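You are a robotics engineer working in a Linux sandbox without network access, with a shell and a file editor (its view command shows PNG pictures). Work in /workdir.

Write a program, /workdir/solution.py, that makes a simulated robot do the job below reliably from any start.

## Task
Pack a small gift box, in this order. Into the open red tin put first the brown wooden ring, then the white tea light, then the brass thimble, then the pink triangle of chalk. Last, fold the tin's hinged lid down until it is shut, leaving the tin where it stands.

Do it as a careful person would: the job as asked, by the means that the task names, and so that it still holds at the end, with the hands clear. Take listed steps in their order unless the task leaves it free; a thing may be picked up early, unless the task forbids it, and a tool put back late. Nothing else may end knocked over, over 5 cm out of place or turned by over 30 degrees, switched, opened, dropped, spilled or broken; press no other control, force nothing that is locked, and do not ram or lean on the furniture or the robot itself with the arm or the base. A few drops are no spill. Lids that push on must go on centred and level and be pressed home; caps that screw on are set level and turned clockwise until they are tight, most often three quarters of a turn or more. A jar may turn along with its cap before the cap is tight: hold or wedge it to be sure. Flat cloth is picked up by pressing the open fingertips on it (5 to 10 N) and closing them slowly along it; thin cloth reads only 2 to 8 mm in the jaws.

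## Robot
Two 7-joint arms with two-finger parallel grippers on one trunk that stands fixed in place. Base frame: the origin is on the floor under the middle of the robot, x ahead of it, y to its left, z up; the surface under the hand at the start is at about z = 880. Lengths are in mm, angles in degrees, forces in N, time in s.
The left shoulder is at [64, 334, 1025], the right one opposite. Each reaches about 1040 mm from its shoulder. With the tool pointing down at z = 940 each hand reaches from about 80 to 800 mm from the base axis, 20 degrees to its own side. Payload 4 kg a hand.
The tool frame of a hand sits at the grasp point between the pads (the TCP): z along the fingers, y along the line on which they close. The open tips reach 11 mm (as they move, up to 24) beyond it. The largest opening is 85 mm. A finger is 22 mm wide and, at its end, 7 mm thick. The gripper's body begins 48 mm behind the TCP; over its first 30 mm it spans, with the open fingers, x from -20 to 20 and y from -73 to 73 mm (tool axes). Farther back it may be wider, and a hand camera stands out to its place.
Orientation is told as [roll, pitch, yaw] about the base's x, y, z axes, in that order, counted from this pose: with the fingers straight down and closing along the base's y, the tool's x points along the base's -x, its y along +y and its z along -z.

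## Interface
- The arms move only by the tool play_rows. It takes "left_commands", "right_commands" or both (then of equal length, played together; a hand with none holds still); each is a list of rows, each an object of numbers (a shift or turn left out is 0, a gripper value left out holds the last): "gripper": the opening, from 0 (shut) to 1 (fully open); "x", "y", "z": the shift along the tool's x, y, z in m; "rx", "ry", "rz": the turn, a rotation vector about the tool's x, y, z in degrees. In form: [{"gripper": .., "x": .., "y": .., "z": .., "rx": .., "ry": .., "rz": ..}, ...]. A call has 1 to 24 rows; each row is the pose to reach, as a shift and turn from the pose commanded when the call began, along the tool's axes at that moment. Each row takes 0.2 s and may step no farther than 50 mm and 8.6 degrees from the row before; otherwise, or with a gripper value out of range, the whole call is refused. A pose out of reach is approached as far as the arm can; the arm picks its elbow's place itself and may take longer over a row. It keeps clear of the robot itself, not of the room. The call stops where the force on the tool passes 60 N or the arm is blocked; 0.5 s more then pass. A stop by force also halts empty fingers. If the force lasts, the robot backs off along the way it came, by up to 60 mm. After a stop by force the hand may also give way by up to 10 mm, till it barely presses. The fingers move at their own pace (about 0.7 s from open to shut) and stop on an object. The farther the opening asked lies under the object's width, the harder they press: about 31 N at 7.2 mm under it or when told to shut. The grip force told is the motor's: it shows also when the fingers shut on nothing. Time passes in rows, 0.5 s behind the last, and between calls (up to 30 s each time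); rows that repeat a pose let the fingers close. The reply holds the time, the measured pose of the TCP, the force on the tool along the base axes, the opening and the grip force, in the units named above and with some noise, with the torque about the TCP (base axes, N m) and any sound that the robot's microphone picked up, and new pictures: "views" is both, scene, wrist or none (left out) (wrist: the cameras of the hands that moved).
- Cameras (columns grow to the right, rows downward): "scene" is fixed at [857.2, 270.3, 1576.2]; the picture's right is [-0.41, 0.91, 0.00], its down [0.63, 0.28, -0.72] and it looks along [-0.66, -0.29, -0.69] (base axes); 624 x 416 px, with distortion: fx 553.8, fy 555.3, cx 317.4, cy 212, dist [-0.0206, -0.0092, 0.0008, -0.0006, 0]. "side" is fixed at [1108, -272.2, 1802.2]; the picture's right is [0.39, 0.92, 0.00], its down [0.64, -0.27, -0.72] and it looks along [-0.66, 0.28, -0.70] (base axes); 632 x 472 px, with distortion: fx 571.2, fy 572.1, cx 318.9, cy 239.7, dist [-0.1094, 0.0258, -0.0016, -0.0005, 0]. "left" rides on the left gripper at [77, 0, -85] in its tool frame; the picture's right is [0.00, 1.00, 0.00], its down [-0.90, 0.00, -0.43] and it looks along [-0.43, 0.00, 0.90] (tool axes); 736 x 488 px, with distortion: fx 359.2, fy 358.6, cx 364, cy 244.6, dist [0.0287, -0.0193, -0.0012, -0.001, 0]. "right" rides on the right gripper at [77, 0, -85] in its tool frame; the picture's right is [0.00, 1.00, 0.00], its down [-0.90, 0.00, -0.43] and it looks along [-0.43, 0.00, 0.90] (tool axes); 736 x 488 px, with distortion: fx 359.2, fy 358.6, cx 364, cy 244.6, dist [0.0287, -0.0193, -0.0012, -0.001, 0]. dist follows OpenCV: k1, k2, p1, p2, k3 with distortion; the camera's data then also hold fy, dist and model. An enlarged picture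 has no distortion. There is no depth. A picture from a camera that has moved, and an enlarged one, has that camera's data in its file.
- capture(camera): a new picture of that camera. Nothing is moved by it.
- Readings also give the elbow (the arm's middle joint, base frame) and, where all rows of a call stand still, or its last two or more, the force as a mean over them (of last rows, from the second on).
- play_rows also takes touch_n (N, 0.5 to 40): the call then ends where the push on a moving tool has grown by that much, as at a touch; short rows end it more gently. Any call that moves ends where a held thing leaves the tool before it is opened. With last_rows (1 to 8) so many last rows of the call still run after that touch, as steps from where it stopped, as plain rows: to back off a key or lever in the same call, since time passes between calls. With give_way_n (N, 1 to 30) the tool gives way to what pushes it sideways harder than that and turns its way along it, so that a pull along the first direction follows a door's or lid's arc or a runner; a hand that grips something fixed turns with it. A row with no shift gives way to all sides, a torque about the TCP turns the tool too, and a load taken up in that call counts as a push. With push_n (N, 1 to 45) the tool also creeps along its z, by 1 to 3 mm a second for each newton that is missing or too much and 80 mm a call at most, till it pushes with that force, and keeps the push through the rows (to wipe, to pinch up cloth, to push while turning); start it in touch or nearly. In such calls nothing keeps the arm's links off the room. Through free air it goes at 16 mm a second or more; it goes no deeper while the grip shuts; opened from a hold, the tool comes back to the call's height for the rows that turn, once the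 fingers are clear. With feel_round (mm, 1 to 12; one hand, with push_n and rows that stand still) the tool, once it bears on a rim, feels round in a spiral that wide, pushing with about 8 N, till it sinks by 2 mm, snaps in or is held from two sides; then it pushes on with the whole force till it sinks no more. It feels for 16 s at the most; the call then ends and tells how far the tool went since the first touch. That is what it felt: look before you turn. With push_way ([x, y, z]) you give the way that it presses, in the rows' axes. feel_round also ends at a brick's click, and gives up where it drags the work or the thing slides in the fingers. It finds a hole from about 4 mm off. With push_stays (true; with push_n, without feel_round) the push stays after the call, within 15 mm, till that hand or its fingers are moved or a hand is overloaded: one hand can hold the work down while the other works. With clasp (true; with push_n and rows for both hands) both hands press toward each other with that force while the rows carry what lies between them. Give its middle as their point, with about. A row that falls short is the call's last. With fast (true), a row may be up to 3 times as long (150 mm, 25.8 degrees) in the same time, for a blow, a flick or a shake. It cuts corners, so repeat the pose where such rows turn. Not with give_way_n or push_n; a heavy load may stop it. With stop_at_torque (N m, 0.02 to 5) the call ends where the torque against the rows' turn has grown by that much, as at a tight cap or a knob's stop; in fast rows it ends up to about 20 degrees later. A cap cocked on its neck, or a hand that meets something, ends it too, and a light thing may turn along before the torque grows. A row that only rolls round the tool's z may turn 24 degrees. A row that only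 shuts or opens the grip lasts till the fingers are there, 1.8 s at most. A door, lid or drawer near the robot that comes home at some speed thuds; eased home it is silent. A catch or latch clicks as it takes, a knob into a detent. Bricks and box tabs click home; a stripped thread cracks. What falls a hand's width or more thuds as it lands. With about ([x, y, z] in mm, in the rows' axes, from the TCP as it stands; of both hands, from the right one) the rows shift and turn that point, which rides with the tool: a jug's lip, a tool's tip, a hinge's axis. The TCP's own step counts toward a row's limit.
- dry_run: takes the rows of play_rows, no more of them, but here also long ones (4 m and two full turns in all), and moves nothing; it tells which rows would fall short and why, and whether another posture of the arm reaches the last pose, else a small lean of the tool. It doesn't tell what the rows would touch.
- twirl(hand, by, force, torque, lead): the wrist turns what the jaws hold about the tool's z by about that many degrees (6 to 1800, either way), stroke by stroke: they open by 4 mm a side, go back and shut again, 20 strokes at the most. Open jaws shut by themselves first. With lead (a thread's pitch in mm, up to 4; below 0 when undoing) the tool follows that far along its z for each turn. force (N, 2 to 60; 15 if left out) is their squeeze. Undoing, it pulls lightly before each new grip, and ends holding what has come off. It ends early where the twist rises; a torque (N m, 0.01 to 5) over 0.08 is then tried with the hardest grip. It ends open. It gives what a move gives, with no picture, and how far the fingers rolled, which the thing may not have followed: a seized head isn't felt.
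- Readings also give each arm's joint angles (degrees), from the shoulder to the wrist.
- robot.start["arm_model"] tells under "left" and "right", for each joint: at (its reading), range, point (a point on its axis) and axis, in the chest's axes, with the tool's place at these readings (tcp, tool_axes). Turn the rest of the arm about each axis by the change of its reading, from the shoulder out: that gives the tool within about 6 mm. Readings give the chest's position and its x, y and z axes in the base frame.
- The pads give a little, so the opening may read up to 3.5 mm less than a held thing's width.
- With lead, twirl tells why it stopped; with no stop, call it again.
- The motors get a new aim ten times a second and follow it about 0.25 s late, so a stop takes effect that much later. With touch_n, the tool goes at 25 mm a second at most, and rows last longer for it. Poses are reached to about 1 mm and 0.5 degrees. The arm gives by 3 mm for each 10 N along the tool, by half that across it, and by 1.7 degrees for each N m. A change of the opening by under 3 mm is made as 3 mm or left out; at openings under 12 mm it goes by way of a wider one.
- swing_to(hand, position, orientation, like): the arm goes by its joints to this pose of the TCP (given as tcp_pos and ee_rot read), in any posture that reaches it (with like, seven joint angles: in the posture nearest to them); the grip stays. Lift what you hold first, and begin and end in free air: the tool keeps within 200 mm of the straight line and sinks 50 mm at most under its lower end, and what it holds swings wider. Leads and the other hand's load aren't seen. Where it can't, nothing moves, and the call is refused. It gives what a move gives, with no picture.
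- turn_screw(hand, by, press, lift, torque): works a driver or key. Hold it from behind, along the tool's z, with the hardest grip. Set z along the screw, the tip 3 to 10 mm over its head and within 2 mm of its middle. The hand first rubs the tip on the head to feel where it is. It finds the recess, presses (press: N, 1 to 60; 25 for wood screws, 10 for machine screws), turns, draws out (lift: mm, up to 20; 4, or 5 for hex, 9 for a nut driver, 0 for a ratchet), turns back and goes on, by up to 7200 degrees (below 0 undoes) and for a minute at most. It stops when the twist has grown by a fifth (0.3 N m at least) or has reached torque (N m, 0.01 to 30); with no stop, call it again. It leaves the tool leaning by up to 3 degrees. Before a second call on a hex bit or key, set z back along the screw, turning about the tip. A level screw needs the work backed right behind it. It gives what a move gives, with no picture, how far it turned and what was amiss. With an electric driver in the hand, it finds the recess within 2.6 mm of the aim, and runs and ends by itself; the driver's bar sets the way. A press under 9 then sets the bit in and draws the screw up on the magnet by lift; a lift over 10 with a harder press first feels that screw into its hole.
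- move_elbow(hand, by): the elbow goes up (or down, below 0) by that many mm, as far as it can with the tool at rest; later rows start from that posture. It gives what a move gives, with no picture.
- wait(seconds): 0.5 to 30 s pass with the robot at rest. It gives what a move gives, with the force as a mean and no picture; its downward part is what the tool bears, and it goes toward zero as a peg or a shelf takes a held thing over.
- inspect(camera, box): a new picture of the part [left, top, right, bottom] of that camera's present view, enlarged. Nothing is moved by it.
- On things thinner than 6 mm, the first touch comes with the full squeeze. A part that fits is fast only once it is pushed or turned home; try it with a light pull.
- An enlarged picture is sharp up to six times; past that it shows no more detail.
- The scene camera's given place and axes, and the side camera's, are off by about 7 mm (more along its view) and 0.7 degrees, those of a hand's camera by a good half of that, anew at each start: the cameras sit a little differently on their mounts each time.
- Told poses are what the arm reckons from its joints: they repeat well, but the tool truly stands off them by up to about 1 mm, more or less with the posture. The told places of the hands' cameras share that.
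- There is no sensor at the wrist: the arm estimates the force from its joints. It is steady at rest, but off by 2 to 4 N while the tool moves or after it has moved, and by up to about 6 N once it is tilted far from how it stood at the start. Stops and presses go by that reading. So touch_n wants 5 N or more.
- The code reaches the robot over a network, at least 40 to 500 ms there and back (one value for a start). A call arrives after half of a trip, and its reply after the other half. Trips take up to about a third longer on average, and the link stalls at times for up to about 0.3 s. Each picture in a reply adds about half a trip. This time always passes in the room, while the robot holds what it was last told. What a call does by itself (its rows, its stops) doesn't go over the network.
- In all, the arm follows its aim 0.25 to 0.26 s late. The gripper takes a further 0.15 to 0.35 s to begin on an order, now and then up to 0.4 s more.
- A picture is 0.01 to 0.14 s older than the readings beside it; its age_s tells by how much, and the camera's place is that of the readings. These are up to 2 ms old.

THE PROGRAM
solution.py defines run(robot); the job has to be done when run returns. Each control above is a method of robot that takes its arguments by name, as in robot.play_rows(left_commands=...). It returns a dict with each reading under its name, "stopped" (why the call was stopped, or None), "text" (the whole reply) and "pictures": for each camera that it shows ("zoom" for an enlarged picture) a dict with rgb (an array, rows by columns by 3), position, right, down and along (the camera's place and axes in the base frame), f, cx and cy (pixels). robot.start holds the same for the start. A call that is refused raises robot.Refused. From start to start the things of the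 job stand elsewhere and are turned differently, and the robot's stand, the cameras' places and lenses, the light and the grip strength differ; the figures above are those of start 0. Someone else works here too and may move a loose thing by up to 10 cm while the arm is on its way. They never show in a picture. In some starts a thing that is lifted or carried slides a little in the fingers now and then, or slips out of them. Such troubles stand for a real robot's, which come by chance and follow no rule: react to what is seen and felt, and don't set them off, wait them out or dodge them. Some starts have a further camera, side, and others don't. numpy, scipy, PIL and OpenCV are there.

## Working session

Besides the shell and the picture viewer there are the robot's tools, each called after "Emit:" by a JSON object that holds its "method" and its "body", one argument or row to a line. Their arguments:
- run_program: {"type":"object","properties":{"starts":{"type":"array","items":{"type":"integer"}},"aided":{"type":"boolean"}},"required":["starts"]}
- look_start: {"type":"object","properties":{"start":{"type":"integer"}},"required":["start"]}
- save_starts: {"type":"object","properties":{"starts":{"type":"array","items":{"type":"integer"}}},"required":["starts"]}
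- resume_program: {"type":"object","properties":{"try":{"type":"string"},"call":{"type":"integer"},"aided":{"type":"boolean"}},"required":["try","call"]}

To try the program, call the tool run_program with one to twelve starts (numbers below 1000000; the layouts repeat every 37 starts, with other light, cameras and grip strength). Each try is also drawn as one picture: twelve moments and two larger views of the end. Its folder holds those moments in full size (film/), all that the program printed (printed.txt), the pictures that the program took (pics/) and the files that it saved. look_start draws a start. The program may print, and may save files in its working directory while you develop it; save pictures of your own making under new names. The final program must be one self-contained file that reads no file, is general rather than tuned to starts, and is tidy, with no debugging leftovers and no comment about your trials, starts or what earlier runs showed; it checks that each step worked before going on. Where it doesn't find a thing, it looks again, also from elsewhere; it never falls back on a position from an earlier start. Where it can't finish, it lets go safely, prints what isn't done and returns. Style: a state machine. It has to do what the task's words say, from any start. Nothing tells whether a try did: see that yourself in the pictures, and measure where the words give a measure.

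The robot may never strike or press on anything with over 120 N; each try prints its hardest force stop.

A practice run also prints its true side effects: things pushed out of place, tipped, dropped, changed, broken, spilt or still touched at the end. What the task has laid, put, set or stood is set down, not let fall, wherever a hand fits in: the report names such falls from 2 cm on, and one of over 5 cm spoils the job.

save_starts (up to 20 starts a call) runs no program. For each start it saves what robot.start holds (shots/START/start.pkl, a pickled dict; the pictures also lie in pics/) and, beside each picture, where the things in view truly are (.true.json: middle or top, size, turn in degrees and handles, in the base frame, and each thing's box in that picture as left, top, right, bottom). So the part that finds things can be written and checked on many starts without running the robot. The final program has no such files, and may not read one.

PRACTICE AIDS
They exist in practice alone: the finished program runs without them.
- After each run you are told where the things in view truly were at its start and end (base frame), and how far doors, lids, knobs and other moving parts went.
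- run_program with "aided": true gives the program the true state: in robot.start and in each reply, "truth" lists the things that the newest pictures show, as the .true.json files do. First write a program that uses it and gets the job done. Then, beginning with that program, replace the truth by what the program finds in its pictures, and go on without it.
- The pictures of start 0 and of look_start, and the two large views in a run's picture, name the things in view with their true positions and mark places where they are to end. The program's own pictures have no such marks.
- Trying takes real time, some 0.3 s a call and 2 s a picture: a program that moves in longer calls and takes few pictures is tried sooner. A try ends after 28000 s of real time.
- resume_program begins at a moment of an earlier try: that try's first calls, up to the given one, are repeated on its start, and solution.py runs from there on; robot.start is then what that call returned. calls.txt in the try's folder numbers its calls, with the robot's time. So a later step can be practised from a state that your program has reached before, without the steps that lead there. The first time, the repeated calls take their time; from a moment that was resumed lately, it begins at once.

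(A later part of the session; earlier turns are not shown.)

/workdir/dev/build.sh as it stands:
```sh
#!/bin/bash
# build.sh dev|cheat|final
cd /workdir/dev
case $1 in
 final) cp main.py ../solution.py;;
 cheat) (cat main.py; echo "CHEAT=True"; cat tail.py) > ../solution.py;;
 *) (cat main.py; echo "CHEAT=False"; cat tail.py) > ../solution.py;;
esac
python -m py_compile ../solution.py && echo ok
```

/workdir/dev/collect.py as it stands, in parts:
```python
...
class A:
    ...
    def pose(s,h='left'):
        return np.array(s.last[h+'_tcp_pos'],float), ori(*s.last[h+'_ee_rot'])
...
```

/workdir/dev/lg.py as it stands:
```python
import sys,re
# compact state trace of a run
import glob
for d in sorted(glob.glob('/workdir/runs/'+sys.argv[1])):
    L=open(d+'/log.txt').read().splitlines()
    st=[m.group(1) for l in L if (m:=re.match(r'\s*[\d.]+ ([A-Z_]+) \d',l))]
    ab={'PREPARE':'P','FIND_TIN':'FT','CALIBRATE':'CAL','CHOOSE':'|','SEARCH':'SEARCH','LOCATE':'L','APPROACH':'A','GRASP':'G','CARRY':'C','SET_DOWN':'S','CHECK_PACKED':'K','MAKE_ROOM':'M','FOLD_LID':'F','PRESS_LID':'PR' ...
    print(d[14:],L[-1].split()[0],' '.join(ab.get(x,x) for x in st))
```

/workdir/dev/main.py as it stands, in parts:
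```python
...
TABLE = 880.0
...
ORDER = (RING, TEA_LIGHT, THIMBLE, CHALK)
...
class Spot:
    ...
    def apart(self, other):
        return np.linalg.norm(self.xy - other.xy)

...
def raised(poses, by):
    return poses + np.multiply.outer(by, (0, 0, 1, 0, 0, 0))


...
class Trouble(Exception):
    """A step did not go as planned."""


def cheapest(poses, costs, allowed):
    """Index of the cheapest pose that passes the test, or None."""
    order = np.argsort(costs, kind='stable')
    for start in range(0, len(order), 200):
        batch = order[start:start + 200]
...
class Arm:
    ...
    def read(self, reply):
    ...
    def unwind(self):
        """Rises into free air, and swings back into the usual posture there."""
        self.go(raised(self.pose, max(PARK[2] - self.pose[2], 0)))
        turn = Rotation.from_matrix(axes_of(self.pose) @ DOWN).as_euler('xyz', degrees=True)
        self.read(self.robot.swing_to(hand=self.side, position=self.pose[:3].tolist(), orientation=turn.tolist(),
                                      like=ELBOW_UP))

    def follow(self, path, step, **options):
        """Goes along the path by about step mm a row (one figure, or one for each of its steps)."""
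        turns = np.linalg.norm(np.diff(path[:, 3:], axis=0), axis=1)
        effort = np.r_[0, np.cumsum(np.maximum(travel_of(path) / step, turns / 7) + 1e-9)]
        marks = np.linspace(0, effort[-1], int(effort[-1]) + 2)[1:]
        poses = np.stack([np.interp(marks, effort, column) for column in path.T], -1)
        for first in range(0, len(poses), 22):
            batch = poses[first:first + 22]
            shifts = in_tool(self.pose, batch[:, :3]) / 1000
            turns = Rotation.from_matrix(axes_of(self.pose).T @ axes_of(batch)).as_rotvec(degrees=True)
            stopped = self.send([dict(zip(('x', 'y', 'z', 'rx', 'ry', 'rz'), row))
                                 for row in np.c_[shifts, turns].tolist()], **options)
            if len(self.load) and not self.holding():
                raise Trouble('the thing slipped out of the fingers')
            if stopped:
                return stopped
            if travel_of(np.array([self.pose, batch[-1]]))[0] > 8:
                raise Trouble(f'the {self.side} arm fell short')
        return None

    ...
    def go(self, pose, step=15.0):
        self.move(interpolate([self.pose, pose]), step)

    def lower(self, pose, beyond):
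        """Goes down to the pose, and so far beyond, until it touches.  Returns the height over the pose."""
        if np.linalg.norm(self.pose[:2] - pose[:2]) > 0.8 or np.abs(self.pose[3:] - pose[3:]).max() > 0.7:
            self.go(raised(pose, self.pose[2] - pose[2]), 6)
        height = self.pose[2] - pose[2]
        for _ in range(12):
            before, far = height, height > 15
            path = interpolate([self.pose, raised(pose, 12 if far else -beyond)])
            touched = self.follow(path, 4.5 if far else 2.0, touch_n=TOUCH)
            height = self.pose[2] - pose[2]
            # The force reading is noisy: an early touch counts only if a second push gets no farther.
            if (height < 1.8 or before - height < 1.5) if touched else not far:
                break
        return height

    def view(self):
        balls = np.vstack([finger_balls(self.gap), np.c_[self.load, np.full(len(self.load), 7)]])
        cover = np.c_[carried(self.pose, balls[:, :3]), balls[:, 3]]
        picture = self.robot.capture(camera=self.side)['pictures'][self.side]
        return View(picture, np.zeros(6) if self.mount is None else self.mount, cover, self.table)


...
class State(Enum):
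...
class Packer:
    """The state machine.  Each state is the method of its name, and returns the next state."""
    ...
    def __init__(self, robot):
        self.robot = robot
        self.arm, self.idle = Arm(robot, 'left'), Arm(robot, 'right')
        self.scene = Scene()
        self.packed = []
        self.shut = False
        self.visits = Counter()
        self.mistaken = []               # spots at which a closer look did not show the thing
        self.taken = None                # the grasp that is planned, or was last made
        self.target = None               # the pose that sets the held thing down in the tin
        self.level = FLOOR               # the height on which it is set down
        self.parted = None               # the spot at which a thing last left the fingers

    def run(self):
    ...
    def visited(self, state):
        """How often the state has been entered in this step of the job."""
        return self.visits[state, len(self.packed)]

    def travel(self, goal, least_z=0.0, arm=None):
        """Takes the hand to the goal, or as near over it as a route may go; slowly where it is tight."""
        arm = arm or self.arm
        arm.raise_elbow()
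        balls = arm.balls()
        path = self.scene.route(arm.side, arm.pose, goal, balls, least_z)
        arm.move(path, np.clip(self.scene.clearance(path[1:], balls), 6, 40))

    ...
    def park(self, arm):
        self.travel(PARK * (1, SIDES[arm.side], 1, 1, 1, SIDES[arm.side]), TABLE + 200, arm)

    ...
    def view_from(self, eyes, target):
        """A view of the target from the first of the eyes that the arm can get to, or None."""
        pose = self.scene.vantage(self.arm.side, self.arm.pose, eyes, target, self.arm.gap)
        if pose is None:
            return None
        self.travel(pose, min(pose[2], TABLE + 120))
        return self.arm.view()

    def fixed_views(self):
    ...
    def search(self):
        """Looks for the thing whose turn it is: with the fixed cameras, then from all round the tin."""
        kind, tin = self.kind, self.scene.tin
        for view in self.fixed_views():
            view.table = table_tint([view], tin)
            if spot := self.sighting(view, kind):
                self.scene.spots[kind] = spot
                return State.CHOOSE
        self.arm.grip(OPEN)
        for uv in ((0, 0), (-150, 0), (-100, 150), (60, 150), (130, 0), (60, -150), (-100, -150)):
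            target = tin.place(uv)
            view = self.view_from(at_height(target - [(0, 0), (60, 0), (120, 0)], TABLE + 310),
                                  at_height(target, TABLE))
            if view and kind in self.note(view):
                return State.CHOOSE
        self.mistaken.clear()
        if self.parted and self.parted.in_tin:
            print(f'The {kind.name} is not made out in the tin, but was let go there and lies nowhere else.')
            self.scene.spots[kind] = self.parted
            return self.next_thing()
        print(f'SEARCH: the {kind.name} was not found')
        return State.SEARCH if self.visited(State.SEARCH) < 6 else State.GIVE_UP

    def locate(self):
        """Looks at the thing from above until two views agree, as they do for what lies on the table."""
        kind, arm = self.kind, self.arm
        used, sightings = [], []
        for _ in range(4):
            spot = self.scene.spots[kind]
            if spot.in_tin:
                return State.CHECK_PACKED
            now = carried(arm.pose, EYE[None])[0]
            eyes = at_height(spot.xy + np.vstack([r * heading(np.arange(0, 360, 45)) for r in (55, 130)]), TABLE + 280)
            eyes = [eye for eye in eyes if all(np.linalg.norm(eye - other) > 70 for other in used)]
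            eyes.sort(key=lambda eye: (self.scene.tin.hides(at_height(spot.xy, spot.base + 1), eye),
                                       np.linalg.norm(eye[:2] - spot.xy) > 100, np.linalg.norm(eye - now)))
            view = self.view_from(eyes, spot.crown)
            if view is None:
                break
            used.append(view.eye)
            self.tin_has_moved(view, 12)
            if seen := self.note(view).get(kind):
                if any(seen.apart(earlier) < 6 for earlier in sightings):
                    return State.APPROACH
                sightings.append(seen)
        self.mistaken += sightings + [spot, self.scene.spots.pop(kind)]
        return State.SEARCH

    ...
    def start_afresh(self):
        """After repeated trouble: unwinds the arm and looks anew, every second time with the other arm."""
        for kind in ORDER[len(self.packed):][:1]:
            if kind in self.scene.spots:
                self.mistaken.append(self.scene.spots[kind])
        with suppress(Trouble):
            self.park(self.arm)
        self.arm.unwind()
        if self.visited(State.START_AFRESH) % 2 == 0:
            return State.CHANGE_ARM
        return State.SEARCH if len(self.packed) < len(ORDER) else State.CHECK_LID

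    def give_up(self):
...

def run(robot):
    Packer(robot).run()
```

```bash
cd /workdir/dev; python - <<'EOF'
s=open('main.py').read()
def rep(a,b,n=1):
    global s
    assert s.count(a)==n,(a,s.count(a))
    s=s.replace(a,b)
rep('''        for kind in ORDER[len(self.packed):][:1]:
            if kind in self.scene.spots:
                self.mistaken.append(self.scene.spots[kind])
        with suppress(Trouble):
            self.park(self.arm)
        self.arm.unwind()
        if self.visited(State.START_AFRESH) % 2 == 0:
            return State.CHANGE_ARM
        return State.SEARCH if len(self.packed) < len(ORDER) else State.CHECK_LID
''','''        with suppress(OutOfReach):
            self.park(self.arm)
        self.arm.unwind()
        return State.CHOOSE if self.visited(State.START_AFRESH) % 2 else State.CHANGE_ARM
''')
rep('''"""After repeated trouble: unwinds the arm and looks anew, every second time with the other arm."""''','''"""After repeated trouble: unwinds the arm, and every second time goes on with the other one."""''')
rep('''    """A step did not go as planned."""

''','''    """A step did not go as planned."""


class OutOfReach(Trouble):
    """The arm fell short of a pose."""

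''')
rep('''raise Trouble(f'the {self.side} arm fell short')''','''raise OutOfReach(f'the {self.side} arm fell short')''')
rep('''        if pose is None:
            return None
        self.travel(pose, min(pose[2], TABLE + 120))
        return self.arm.view()
''','''        if pose is not None:
            with suppress(OutOfReach):
                self.travel(pose, min(pose[2], TABLE + 120))
                return self.arm.view()
        return None
''')
rep('''        return State.SEARCH if self.visited(State.SEARCH) < 6 else State.GIVE_UP
''','''        return State.START_AFRESH if self.visited(State.START_AFRESH) < 3 else State.GIVE_UP
''')
rep('''                if any(seen.apart(earlier) < 6 for earlier in sightings):
''','''                if any(seen.apart(earlier) < 6 for earlier in sightings):
                    self.parted = None
''')
rep('''        self.parted = None               # the spot at which a thing last left the fingers
''','''        self.parted = None               # where the thing left the fingers, until it is seen again
''')
open('main.py','w').write(s)
EOF
./build.sh dev; python troute.py 3 200 & python troute.py 4 100 near > /tmp/o2; wait; cat /tmp/o2
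```

```text
ok
CARRY  light tin [500   0] uv [76. 79.] d 18 left [585.  82. 908.  26.   0. 200.] 754.0
{'right': 15, 'carry': 1} of 200 route time 0.06736124873161316 2.6770379543304443
NOGRASP  light tin [ 550 -100] uv [ 68. -39.] d 4 left
CARRY  chalk tin [500   0] uv [78. 82.] d 15 left [583.  88. 905.  12.   0. 173.] 725.0
CARRY n ring tin [ 450 -100] uv [ 78. -65.] d 10 right [ 537. -165.  906.   26.    0. -180.] 711.0
APPROACH himble tin [ 450 -100] uv [62. 39.] d 8 right [ 527.  -61.  910.   26.    0. -180.] 727.0
CARRY himble tin [ 450 -100] uv [62. 39.] d 8 right [ 527.  -61.  910.   26.    0. -180.] 736.0
NOGRASP  chalk tin [500 -50] uv [78. 41.] d 7 left
NOGRASP n ring tin [550   0] uv [81. 22.] d 12 left
NOGRASP  chalk tin [550   0] uv [ 80. -51.] d 9 left
CARRY n ring tin [500 -50] uv [ 86. -55.] d 18 right [ 594. -105.  906.   20.    0. -180.] 754.0
{'right': 18, 'grasp': 4, 'carry': 4, 'approach': 1} of 100 route time 0.1316517839829127 2.703226089477539
```

Emit:
{"method": "run_program", "body": {
  "starts": [38,75,43,48],
  "aided": true
}}

```text
start 38: the program ran to its end; ended at 253 s after 136 calls; force stops 0; side effects: none; picture: runs/023_start38/film.png
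truly, at the start (base frame, mm): cedar ring middle [237.0, -154.0, 885.0], turned -141.0 degrees; red hinged tin top [450.0, -50.0, 884.0], turned -90.0 degrees; tea light middle [552.0, -46.0, 887.0], turned 120.0 degrees; thimble middle [335.0, -153.0, 890.0], turned 105.0 degrees; tailors chalk middle [364.0, 39.0, 883.0], turned 157.0 degrees; red hinged tin lid middle [501.0, -50.0, 988.0], turned to 92.0 degrees (shut 0.0, open 105.0); red hinged tin middle [450.0, -50.0, 910.0], turned -90.0 degrees; striped tea towel middle [449.0, -360.0, 881.0], its own corners [[669.0, -496.0, 881.0], [641.0, -196.0, 881.0], [239.0, -230.0, 881.0], [268.0, -530.0, 881.0]], 100% lying open; folded hand towel middle [788.0, -327.0, 966.0], its own corners [[709.0, -438.0, 985.0], [685.0, -428.0, 978.0], [881.0, -431.0, 963.0], [863.0, -435.0, 971.0]], 19% lying open
truly, at the end (base frame, mm): cedar ring middle [438.0, -14.0, 889.0], turned 38.0 degrees; red hinged tin top [450.0, -50.0, 884.0], turned -90.0 degrees; tea light middle [469.0, -70.0, 891.0], turned -73.0 degrees; thimble middle [478.0, -22.0, 894.0], turned -26.0 degrees; tailors chalk middle [442.0, -87.0, 887.0], turned -118.0 degrees; red hinged tin lid middle [449.0, -50.0, 943.0], turned to -0.0 degrees (shut 0.0, open 105.0); ironing press plug middle [255.0, -610.0, 928.0], turned 90.0 degrees; striped tea towel middle [449.0, -360.0, 881.0], its own corners [[669.0, -496.0, 881.0], [641.0, -196.0, 881.0], [239.0, -230.0, 881.0], [268.0, -530.0, 881.0]], 100% lying open; ironing press cord middle [497.0, -600.0, 895.0]
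truly, parts that move: red hinged tin lid turns from 0 (shut) to 105 (open) degrees: 92 at the start, -0 to 92 on the way, -0 at the end
All four things are in the tin, and its lid is shut.

start 75: the program ran to its end; ended at 261 s after 134 calls; force stops 0; side effects: none; picture: runs/023_start75/film.png
truly, at the start (base frame, mm): cedar ring middle [237.0, -154.0, 885.0], turned -141.0 degrees; red hinged tin top [450.0, -50.0, 884.0], turned -90.0 degrees; tea light middle [552.0, -46.0, 887.0], turned 120.0 degrees; thimble middle [335.0, -153.0, 890.0], turned 105.0 degrees; tailors chalk middle [364.0, 39.0, 883.0], turned 157.0 degrees; red hinged tin lid middle [501.0, -50.0, 988.0], turned to 92.0 degrees (shut 0.0, open 105.0); striped tea towel middle [449.0, -360.0, 881.0], its own corners [[669.0, -496.0, 881.0], [641.0, -196.0, 881.0], [239.0, -230.0, 881.0], [268.0, -530.0, 881.0]], 100% lying open; red hinged tin middle [450.0, -50.0, 910.0], turned -90.0 degrees; folded hand towel middle [788.0, -327.0, 966.0], its own corners [[709.0, -438.0, 985.0], [685.0, -428.0, 978.0], [881.0, -431.0, 963.0], [863.0, -435.0, 971.0]], 19% lying open
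truly, at the end (base frame, mm): cedar ring middle [436.0, -13.0, 889.0], turned 38.0 degrees; tea light middle [468.0, -70.0, 891.0], turned -74.0 degrees; thimble middle [478.0, -21.0, 894.0], turned -27.0 degrees; tailors chalk middle [440.0, -96.0, 887.0], turned -112.0 degrees; red hinged tin lid middle [449.0, -50.0, 943.0], turned to -0.0 degrees (shut 0.0, open 105.0); ironing press plug middle [255.0, -610.0, 928.0], turned 90.0 degrees; striped tea towel middle [449.0, -360.0, 881.0], its own corners [[669.0, -496.0, 881.0], [641.0, -196.0, 881.0], [239.0, -230.0, 881.0], [268.0, -530.0, 881.0]], 100% lying open; ironing press cord middle [497.0, -600.0, 895.0]
truly, parts that move: red hinged tin lid turns from 0 (shut) to 105 (open) degrees: 92 at the start, -0 to 92 on the way, -0 at the end
SET_DOWN: the thing slipped out of the fingers
All four things are in the tin, and its lid is shut.

start 43: the program ran to its end; ended at 272 s after 137 calls; force stops 0; side effects: none; picture: runs/023_start43/film.png
truly, at the start (base frame, mm): cedar ring middle [340.0, 84.0, 885.0], turned -150.0 degrees; red hinged tin top [500.0, 0.0, 884.0], turned -90.0 degrees; tea light middle [300.0, 208.0, 887.0], turned -121.0 degrees; thimble middle [494.0, 193.0, 890.0], turned -165.0 degrees; tailors chalk middle [613.0, 223.0, 883.0], turned -31.0 degrees; red hinged tin lid middle [551.0, 0.0, 988.0], turned to 92.0 degrees (shut 0.0, open 105.0); red hinged tin middle [500.0, 0.0, 910.0], turned -90.0 degrees; striped tea towel middle [499.0, -310.0, 881.0], its own corners [[719.0, -446.0, 881.0], [691.0, -146.0, 881.0], [289.0, -180.0, 881.0], [318.0, -480.0, 881.0]], 100% lying open
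truly, at the end (base frame, mm): cedar ring middle [484.0, 40.0, 889.0], turned 80.0 degrees; tea light middle [515.0, -19.0, 891.0], turned 107.0 degrees; thimble middle [527.0, 33.0, 894.0], turned 99.0 degrees; tailors chalk middle [489.0, 23.0, 897.0], turned -119.0 degrees; red hinged tin lid middle [498.0, 5.0, 943.0], turned to -0.0 degrees (shut 0.0, open 105.0); ironing press plug middle [305.0, -560.0, 928.0], turned 90.0 degrees; striped tea towel middle [499.0, -310.0, 881.0], its own corners [[719.0, -446.0, 881.0], [691.0, -146.0, 881.0], [289.0, -180.0, 881.0], [318.0, -480.0, 881.0]], 100% lying open
truly, parts that move: red hinged tin lid turns from 0 (shut) to 105 (open) degrees: 92 at the start, -0 to 92 on the way, -0 at the end
All four things are in the tin, and its lid is shut.

start 48: the program ran to its end; ended at 256 s after 139 calls; force stops 0; side effects: none; picture: runs/023_start48/film.png
truly, at the start (base frame, mm): cedar ring middle [374.0, -36.0, 885.0], turned 143.0 degrees; red hinged tin top [500.0, -50.0, 884.0], turned -90.0 degrees; tea light middle [307.0, 118.0, 887.0], turned 78.0 degrees; thimble middle [293.0, 73.0, 890.0], turned -86.0 degrees; tailors chalk middle [513.0, 154.0, 883.0], turned -150.0 degrees; red hinged tin lid middle [551.0, -50.0, 988.0], turned to 92.0 degrees (shut 0.0, open 105.0); red hinged tin middle [500.0, -50.0, 910.0], turned -90.0 degrees; striped tea towel middle [499.0, -360.0, 881.0], its own corners [[719.0, -496.0, 881.0], [691.0, -196.0, 881.0], [289.0, -230.0, 881.0], [318.0, -530.0, 881.0]], 100% lying open
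truly, at the end (base frame, mm): cedar ring middle [483.0, -10.0, 889.0], turned -31.0 degrees; red hinged tin top [499.0, -49.0, 884.0], turned -91.0 degrees; tea light middle [516.0, -70.0, 891.0], turned -33.0 degrees; thimble middle [526.0, -21.0, 894.0], turned 152.0 degrees; tailors chalk middle [474.0, -85.0, 887.0], turned 122.0 degrees; red hinged tin lid middle [498.0, -49.0, 943.0], turned to -0.0 degrees (shut 0.0, open 105.0); ironing press plug middle [305.0, -610.0, 928.0], turned 90.0 degrees; striped tea towel middle [499.0, -360.0, 881.0], its own corners [[719.0, -496.0, 881.0], [691.0, -196.0, 881.0], [289.0, -230.0, 881.0], [318.0, -530.0, 881.0]], 100% lying open
truly, parts that move: red hinged tin lid turns from 0 (shut) to 105 (open) degrees: 92 at the start, -0 to 92 on the way, -0 at the end
All four things are in the tin, and its lid is shut.
```

```bash
cd /workdir/dev; python lg.py '023_*'; python - <<'EOF'
import glob,re,numpy as np
for d in sorted(glob.glob('/workdir/runs/023_*')):
    L=open(d+'/log.txt').read()
    J=np.array([[int(x) for x in m.split()] for m in re.findall(r'   l .* j \[([^\]]*)\]',L)])
    print(d[14:],J.min(0),J.max(0),open(d+'/calls.txt').read().count('move_elbow'))
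EOF
grep "CHOOSE\|MAKE_ROOM" ../runs/023_start43/log.txt; sed -n '/SET_DOWN 0/,/CHOOSE 1/p' ../runs/023_start43/log.txt | grep -v " pic " | sed 's/ j \[.*\]//; s/; the comm.*//; s/{.*}//' | cut -c1-170
```

```text
023_start38 253.1 P FT CAL | L A G C S K M | L A G C S K | L A G C S K | L A G C S K | F PR KL end
023_start43 271.8 P FT CAL | L A G C S K M | L A G C S K | L A L A G C S K | L A G C S K | F PR KL end
023_start48 255.6 P FT CAL | L A G C S K M | L A G C S K | L A G C S K | L A G C S K | F PR KL end
023_start75 261.4 P FT CAL | L A G C S K M | L A G C S K | L A G C S K | L A G C S RECOVER | K | F PR KL end
023_start38 [   7  -21  -60   33  -18   35 -136] [ 93  59  37 108  46 110 139] 2
023_start43 [-10 -16 -20  38 -25  30 -23] [ 78  44  39 119  34 106 148] 3
023_start48 [  5 -17 -53  36 -18  38 -52] [ 71  48  30 113  41 107 138] 4
023_start75 [   7  -20  -60   34  -19   35 -136] [ 94  59  35 108  46 109 138] 2
  20.7 CHOOSE 0 tin [499.6  -0.3   0.1  91.9]
  65.8 MAKE_ROOM 1 tin [500.1   0.8   0.2  92.1]
  86.8 CHOOSE 1 tin [500.4   0.6   0.2  92.1]
 134.9 CHOOSE 2 tin [499.8   4.3   0.3  92.1]
 191.1 CHOOSE 3 tin [499.5   4.4   0.3  92.1]
 240.3 CHOOSE 4 tin [499.5   5.2   0.2  92.1]
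  49.8 SET_DOWN 0 tin [499.6  -0.3   0.1  91.9]
  50.9    l 1  [485.7, 6.4, 979.2] [7.9, 0.0, -0.1] F [-1.1, 0.1, -1.0] gap 47.6 17.5  
  54.1    l 13  [486.0, 6.8, 922.7] [7.9, -0.1, 0.4] F [-1.6, -1.4, -0.2] gap 47.6 17.6  
  56.8    l 9  [484.8, 6.1, 910.3] [7.9, 0.0, -0.1] F [-0.2, -0.5, 0.1] gap 47.6 17.5 stopped in row 9 (left hand): TOUCH
  57.6    l 1  [484.8, 6.0, 911.5] [7.9, -0.1, -0.1] F [0.0, -0.6, -0.7] gap 47.6 18.2  
  58.8    l 1  [484.9, 6.0, 911.5] [7.9, -0.1, -0.1] F [0.1, -0.6, -0.7] gap 53.6 0.1  
  61.5    l 10  [485.3, 6.3, 984.1] [8.3, 0.1, -0.1] F [0.7, 0.4, -1.8] gap 53.6 0.1  
  61.5 CHECK_PACKED 0 tin [499.6  -0.3   0.1  91.9]
  65.8    l 18  [477.3, 58.3, 1012.7] [-0.1, 9.9, 105.4] F [-0.5, 0.7, -0.8] gap 53.6 0.0  
  65.8      fit [500.1   0.8   0.2  92.1] 0.97
  65.8      see ring (array([483.9,   7.7]), -130, 884.0, 0.0) [0.86] (array([484.,   9.]), 889.0, 0, 'err', 1.3)
  65.8      see thimble (array([493.9, 194. ]), 0, 880.0, 0.0) [0.67] (array([494., 193.]), 890.0, 0, 'err', 1.0)
  65.8 MAKE_ROOM 1 tin [500.1   0.8   0.2  92.1]
  67.7    l 1  [477.1, 58.8, 1012.5] [-0.1, 10.2, 105.3] F [-0.2, 1.0, -0.7] gap 0.0 24.6  
  71.8    l 17  [484.2, -25.6, 979.5] [-5.9, -0.1, 0.0] F [-0.4, 0.2, -0.5] gap 0.0 24.8  
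  75.1    l 13  [484.3, -25.3, 922.5] [-6.0, 0.4, 0.2] F [0.4, -0.1, -0.5] gap 0.0 24.4  
  76.9    l 6  [484.1, -25.4, 911.6] [-5.8, 0.0, 0.7] F [-0.3, 0.0, -0.8] gap 0.0 24.3  
  80.0    l 12  [483.7, 5.7, 911.7] [-0.3, -0.4, 0.2] F [1.0, -1.1, 0.3] gap 0.0 24.6  
  81.0    l 2  [484.0, 3.1, 911.7] [0.1, 0.1, 0.2] F [0.5, 0.4, 2.6] gap 0.0 24.8  
  83.0    l 7  [483.7, 2.7, 978.3] [-0.1, 0.2, 0.2] F [-0.5, -2.0, -0.9] gap 0.0 24.4  
  86.8    l 15  [494.0, 61.1, 1013.1] [0.0, 10.0, 89.9] F [-1.4, 1.0, -0.7] gap 0.0 24.2  
  86.8      fit [500.4   0.6   0.2  92.1] 0.97
  86.8      see ring None [0.36] (array([485.,  35.]), 889.0, 0, 'err', 27.5)
  86.8      see ring (array([484.2,  34. ]), 0, 884.0, 0.0) [0.76] (array([485.,  35.]), 889.0, 0, 'err', 1.3)
  86.8 CHOOSE 1 tin [500.4   0.6   0.2  92.1]
```

```bash
cd /workdir/dev; sed -n '/GRASP 1/,/CHOOSE 2/p' ../runs/023_start43/log.txt | grep -v " pic " | sed 's/ j \[.*\]//; s/; the comm.*//; s/{.*}//' | cut -c1-170; for r in 020_start25 020_start42 020_start44 020_start47 021_start52 021_start53 021_start65 021_start67 021_start69 023_start38 023_start48; do echo $r $(grep "CHOOSE" ../runs/$r/log.txt | awk '{print $3":"$6 $7}' | uniq | tr '\n' ' '); done
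```

```text
 101.6 GRASP 1 tin [500.4   0.6   0.2  92.1]
 102.8    l 1  [301.9, 205.1, 947.4] [0.4, -14.1, 129.9] F [0.1, 0.7, -0.3] gap 53.6 0.1  
 105.0    l 8  [302.1, 205.5, 913.3] [-0.1, -14.1, 130.0] F [0.2, 0.0, -0.2] gap 53.6 0.0  
 107.2    l 8  [302.4, 205.1, 902.1] [-0.1, -14.0, 130.0] F [0.1, -0.6, 0.6] gap 53.6 0.3 stopped in row 8 (left hand): TOUCH
 108.2    l 2  [302.2, 205.2, 907.5] [-0.1, -14.0, 130.0] F [0.1, -0.1, -1.6] gap 53.6 0.1  
 108.2      see light (array([298.4, 210. ]), 0, 880.0, 0.0) [0.94] (array([300., 208.]), 887.0, 0, 'err', 2.6)
 110.4    l 1  [302.2, 205.2, 907.5] [-0.1, -14.0, 130.0] F [0.1, -0.1, -1.6] gap 37.2 11.6  
 111.9    l 4  [302.4, 205.3, 938.2] [-0.2, -14.0, 130.0] F [-0.2, -0.3, -2.9] gap 37.2 11.1  
 111.9 CARRY 1 tin [500.4   0.6   0.2  92.1]
 117.1    l 22  [482.3, 17.6, 982.5] [-11.4, -18.7, 22.5] F [-1.0, 0.3, 0.0] gap 37.2 12.0  
 119.8    l 10  [510.2, -15.5, 982.3] [-12.7, -19.4, 4.8] F [-1.3, -0.8, -1.2] gap 37.2 11.8  
 119.8      fit [500.4   1.3   0.1  94.6] 0.97
 119.8 SET_DOWN 1 tin [500.4   0.6   0.2  92.1]
 123.3    l 13  [510.8, -15.6, 925.9] [-12.7, -19.3, 4.3] F [-1.2, 0.2, -1.7] gap 37.2 11.2  
 125.7    l 9  [511.1, -16.5, 913.2] [-12.7, -20.1, 4.3] F [-1.4, 1.3, 3.9] gap 36.9 11.5  
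 126.5    l 1  [511.1, -16.5, 913.2] [-12.6, -20.1, 4.3] F [-1.1, 1.3, 3.0] gap 36.9 10.8  
 128.0    l 1  [510.9, -16.2, 912.9] [-12.7, -20.0, 4.5] F [-1.3, 0.0, 4.5] gap 43.9 0.5  
 130.6    l 10  [510.9, -14.2, 985.7] [-13.0, -19.4, 4.6] F [-1.0, -0.2, -2.0] gap 43.9 0.1  
 130.6 CHECK_PACKED 1 tin [500.4   0.6   0.2  92.1]
 134.9    l 18  [478.0, 59.2, 1013.1] [0.2, 9.8, 105.2] F [-0.1, -0.7, -1.1] gap 43.9 0.2  
 134.9      fit [499.8   4.3   0.3  92.1] 0.97
 134.9      see ring (array([483.6,  38.4]), 0, 884.0, 0.0) [0.75] (array([484.,  39.]), 889.0, 0, 'err', 0.7)
 134.9      see light (array([515.4, -20.3]), -130, 884.0, 0.0) [0.99] (array([515., -20.]), 891.0, 0, 'err', 0.5)
 134.9 CHOOSE 2 tin [499.8   4.3   0.3  92.1]
020_start25 0:-50.60.7 1:-48.30.6 2:-48.30.4 3:-48.40.3 4:-48.40.3
020_start42 0:-99.40.5 1:-98.80.2 2:-98.50.5 3:-98.60.6 4:-98.80.5
020_start44 0:-49.90.4 1:-48.80.4 2:-48.60.5 3:-48.80.4 4:-48.70.4
020_start47 0:-50.70.5 1:-49.10.3 2:-48.60.4 3:-48.80.4 4:-48.90.4
021_start52 0:-48.8-0.1 1:-48.7-0.1 2:-48.10.1 3:-48.10. 4:-48.50.1
021_start53 0:-99.40.3 1:-98.40.3 2:-94.80.5 3:-94.80.4 4:-94.70.5
021_start65 0:-50.3-0.7 1:-47.9-0.6 2:-47.9-0.6 3:-47.7-0.7 4:-47.9-0.5
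021_start67 0:0.-0.4 1:-0.-0.4 2:2.6-0.2 3:3.-0.3 4:2.8-0.3
021_start69 0:-0.0.3 1:0.30.1 2:0.50.4 3:0.70.4 4:0.30.3
023_start38 0:-49.60. 1:-48.6-0.2 2:-49.0.2 3:-49.10.1 4:-48.80.2
023_start48 0:-49.9-0.2 1:-48.5-0.5 2:-48.3-0.2 3:-48.1-0.1 4:-48.4-1.2
```

```bash
cd /workdir/dev; python - <<'EOF'
s=open('main.py').read()
def rep(a,b,n=1):
    global s
    assert s.count(a)==n,(a,s.count(a))
    s=s.replace(a,b)
rep('''                break
        return height
''','''                break
        if not touched and height + beyond > 1.5:         # it bears all the same: the arm has given way
            self.go(raised(self.pose, height + beyond))
        return height
''')
open('main.py','w').write(s)
t=open('tail.py').read()
if 'FORCE' not in t:
    t=t.replace("def run(robot):\n","""_choose=Packer.choose
def _c(self):
    if FORCE and len(self.packed)==FORCE-1 and self.visited(State.START_AFRESH)<2: return State.START_AFRESH
    return _choose(self)
Packer.choose=_c
def run(robot):
""")
    open('tail.py','w').write(t)
open('build.sh','w').write('''#!/bin/bash
# build.sh dev [force] | final
cd /workdir/dev
case $1 in
 final) cp main.py ../solution.py;;
 *) (cat main.py; echo "FORCE=${2:-0}"; cat tail.py) > ../solution.py;;
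esac
python -m py_compile ../solution.py && echo ok
''')
EOF
./build.sh dev 1
```

```text
ok
```

Emit:
{"method": "run_program", "body": {
  "starts": [43,79,90,55],
  "aided": true
}}

```text
start 43: the program ran to its end; ended at 294 s after 154 calls; force stops 0; side effects: none; picture: runs/024_start43/film.png
truly, at the start (base frame, mm): cedar ring middle [340.0, 84.0, 885.0], turned -150.0 degrees; red hinged tin top [500.0, 0.0, 884.0], turned -90.0 degrees; tea light middle [300.0, 208.0, 887.0], turned -121.0 degrees; thimble middle [494.0, 193.0, 890.0], turned -165.0 degrees; tailors chalk middle [613.0, 223.0, 883.0], turned -31.0 degrees; red hinged tin lid middle [551.0, 0.0, 988.0], turned to 92.0 degrees (shut 0.0, open 105.0); red hinged tin middle [500.0, 0.0, 910.0], turned -90.0 degrees; striped tea towel middle [499.0, -310.0, 881.0], its own corners [[719.0, -446.0, 881.0], [691.0, -146.0, 881.0], [289.0, -180.0, 881.0], [318.0, -480.0, 881.0]], 100% lying open
truly, at the end (base frame, mm): cedar ring middle [488.0, 38.0, 889.0], turned 9.0 degrees; tea light middle [515.0, -22.0, 891.0], turned -31.0 degrees; thimble middle [528.0, 26.0, 894.0], turned -134.0 degrees; tailors chalk middle [489.0, -39.0, 887.0], turned -118.0 degrees; red hinged tin lid middle [499.0, 0.0, 943.0], turned to -0.0 degrees (shut 0.0, open 105.0); ironing press plug middle [305.0, -560.0, 928.0], turned 90.0 degrees; striped tea towel middle [499.0, -310.0, 881.0], its own corners [[719.0, -446.0, 881.0], [691.0, -146.0, 881.0], [289.0, -180.0, 881.0], [318.0, -480.0, 881.0]], 100% lying open
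truly, parts that move: red hinged tin lid turns from 0 (shut) to 105 (open) degrees: 92 at the start, -0 to 92 on the way, -0 at the end
All four things are in the tin, and its lid is shut.

start 79: the program ran to its end; ended at 267 s after 163 calls; force stops 0; side effects: none; picture: runs/024_start79/film.png
truly, at the start (base frame, mm): cedar ring middle [277.0, -65.0, 885.0], turned -176.0 degrees; red hinged tin top [500.0, -100.0, 884.0], turned -90.0 degrees; tea light middle [458.0, 102.0, 887.0], turned 4.0 degrees; thimble middle [404.0, -101.0, 890.0], turned -28.0 degrees; tailors chalk middle [408.0, -180.0, 883.0], turned -102.0 degrees; red hinged tin lid middle [551.0, -100.0, 988.0], turned to 92.0 degrees (shut 0.0, open 105.0); red hinged tin middle [500.0, -100.0, 910.0], turned -90.0 degrees; striped tea towel middle [500.0, -410.0, 881.0], its own corners [[720.0, -546.0, 881.0], [691.0, -246.0, 881.0], [289.0, -280.0, 881.0], [318.0, -580.0, 881.0]], 100% lying open
truly, at the end (base frame, mm): cedar ring middle [489.0, -64.0, 889.0], turned -19.0 degrees; red hinged tin top [500.0, -100.0, 884.0], turned -90.0 degrees; tea light middle [519.0, -123.0, 891.0], turned 74.0 degrees; thimble middle [529.0, -72.0, 894.0], turned 29.0 degrees; tailors chalk middle [480.0, -125.0, 887.0], turned 0.0 degrees; red hinged tin lid middle [499.0, -100.0, 943.0], turned to -0.0 degrees (shut 0.0, open 105.0); ironing press plug middle [305.0, -660.0, 928.0], turned 90.0 degrees; striped tea towel middle [500.0, -410.0, 881.0], its own corners [[720.0, -546.0, 881.0], [691.0, -246.0, 881.0], [289.0, -280.0, 881.0], [318.0, -580.0, 881.0]], 100% lying open
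truly, parts that move: red hinged tin lid turns from 0 (shut) to 105 (open) degrees: 92 at the start, -0 to 92 on the way, -0 at the end
GRASP: the brown wooden ring is no longer between the fingers
All four things are in the tin, and its lid is shut.

start 90: the program ran to its end; ended at 314 s after 151 calls; force stops 0; side effects: none; picture: runs/024_start90/film.png
truly, at the start (base frame, mm): cedar ring middle [368.0, -214.0, 885.0], turned 3.0 degrees; red hinged tin top [500.0, -100.0, 884.0], turned -90.0 degrees; tea light middle [285.0, -153.0, 887.0], turned 33.0 degrees; thimble middle [429.0, -106.0, 890.0], turned -118.0 degrees; tailors chalk middle [313.0, -77.0, 883.0], turned -174.0 degrees; red hinged tin lid middle [551.0, -100.0, 988.0], turned to 92.0 degrees (shut 0.0, open 105.0); red hinged tin middle [500.0, -100.0, 910.0], turned -90.0 degrees; striped tea towel middle [500.0, -410.0, 881.0], its own corners [[720.0, -546.0, 881.0], [691.0, -246.0, 881.0], [289.0, -280.0, 881.0], [318.0, -580.0, 881.0]], 100% lying open
truly, at the end (base frame, mm): cedar ring middle [486.0, -67.0, 889.0], turned 128.0 degrees; red hinged tin top [500.0, -101.0, 884.0], turned -90.0 degrees; tea light middle [515.0, -123.0, 891.0], turned 125.0 degrees; thimble middle [528.0, -75.0, 894.0], turned -110.0 degrees; tailors chalk middle [490.0, -143.0, 887.0], turned -118.0 degrees; red hinged tin lid middle [499.0, -101.0, 943.0], turned to -0.0 degrees (shut 0.0, open 105.0); ironing press plug middle [305.0, -660.0, 928.0], turned 90.0 degrees; striped tea towel middle [500.0, -410.0, 881.0], its own corners [[720.0, -546.0, 881.0], [691.0, -246.0, 881.0], [289.0, -280.0, 881.0], [318.0, -580.0, 881.0]], 100% lying open
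truly, parts that move: red hinged tin lid turns from 0 (shut) to 105 (open) degrees: 92 at the start, -0 to 92 on the way, -0 at the end
All four things are in the tin, and its lid is shut.

start 55: the program ran to its end; ended at 324 s after 163 calls; force stops 0; side effects: none; picture: runs/024_start55/film.png
truly, at the start (base frame, mm): cedar ring middle [281.0, -131.0, 885.0], turned -144.0 degrees; red hinged tin top [500.0, -50.0, 884.0], turned -90.0 degrees; tea light middle [417.0, -84.0, 887.0], turned 100.0 degrees; thimble middle [296.0, 24.0, 890.0], turned 161.0 degrees; tailors chalk middle [362.0, 138.0, 883.0], turned 25.0 degrees; red hinged tin lid middle [551.0, -50.0, 988.0], turned to 92.0 degrees (shut 0.0, open 105.0); striped tea towel middle [500.0, -360.0, 881.0], its own corners [[720.0, -496.0, 881.0], [691.0, -196.0, 881.0], [289.0, -230.0, 881.0], [318.0, -530.0, 881.0]], 100% lying open; red hinged tin middle [500.0, -50.0, 910.0], turned -90.0 degrees
truly, at the end (base frame, mm): cedar ring middle [484.0, -11.0, 889.0], turned 32.0 degrees; tea light middle [517.0, -72.0, 891.0], turned 119.0 degrees; thimble middle [527.0, -23.0, 894.0], turned -98.0 degrees; tailors chalk middle [476.0, -89.0, 887.0], turned 119.0 degrees; red hinged tin lid middle [499.0, -50.0, 943.0], turned to -0.0 degrees (shut 0.0, open 105.0); ironing press plug middle [305.0, -610.0, 928.0], turned 90.0 degrees; striped tea towel middle [500.0, -360.0, 881.0], its own corners [[720.0, -496.0, 881.0], [691.0, -196.0, 881.0], [289.0, -230.0, 881.0], [318.0, -530.0, 881.0]], 100% lying open
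truly, parts that move: red hinged tin lid turns from 0 (shut) to 105 (open) degrees: 92 at the start, -0 to 92 on the way, -0 at the end; ironing press heat dial turns from 0 (shut) to 210 (open) degrees: 0 at the start, 0 to 0 on the way, 0 at the end
All four things are in the tin, and its lid is shut.
```

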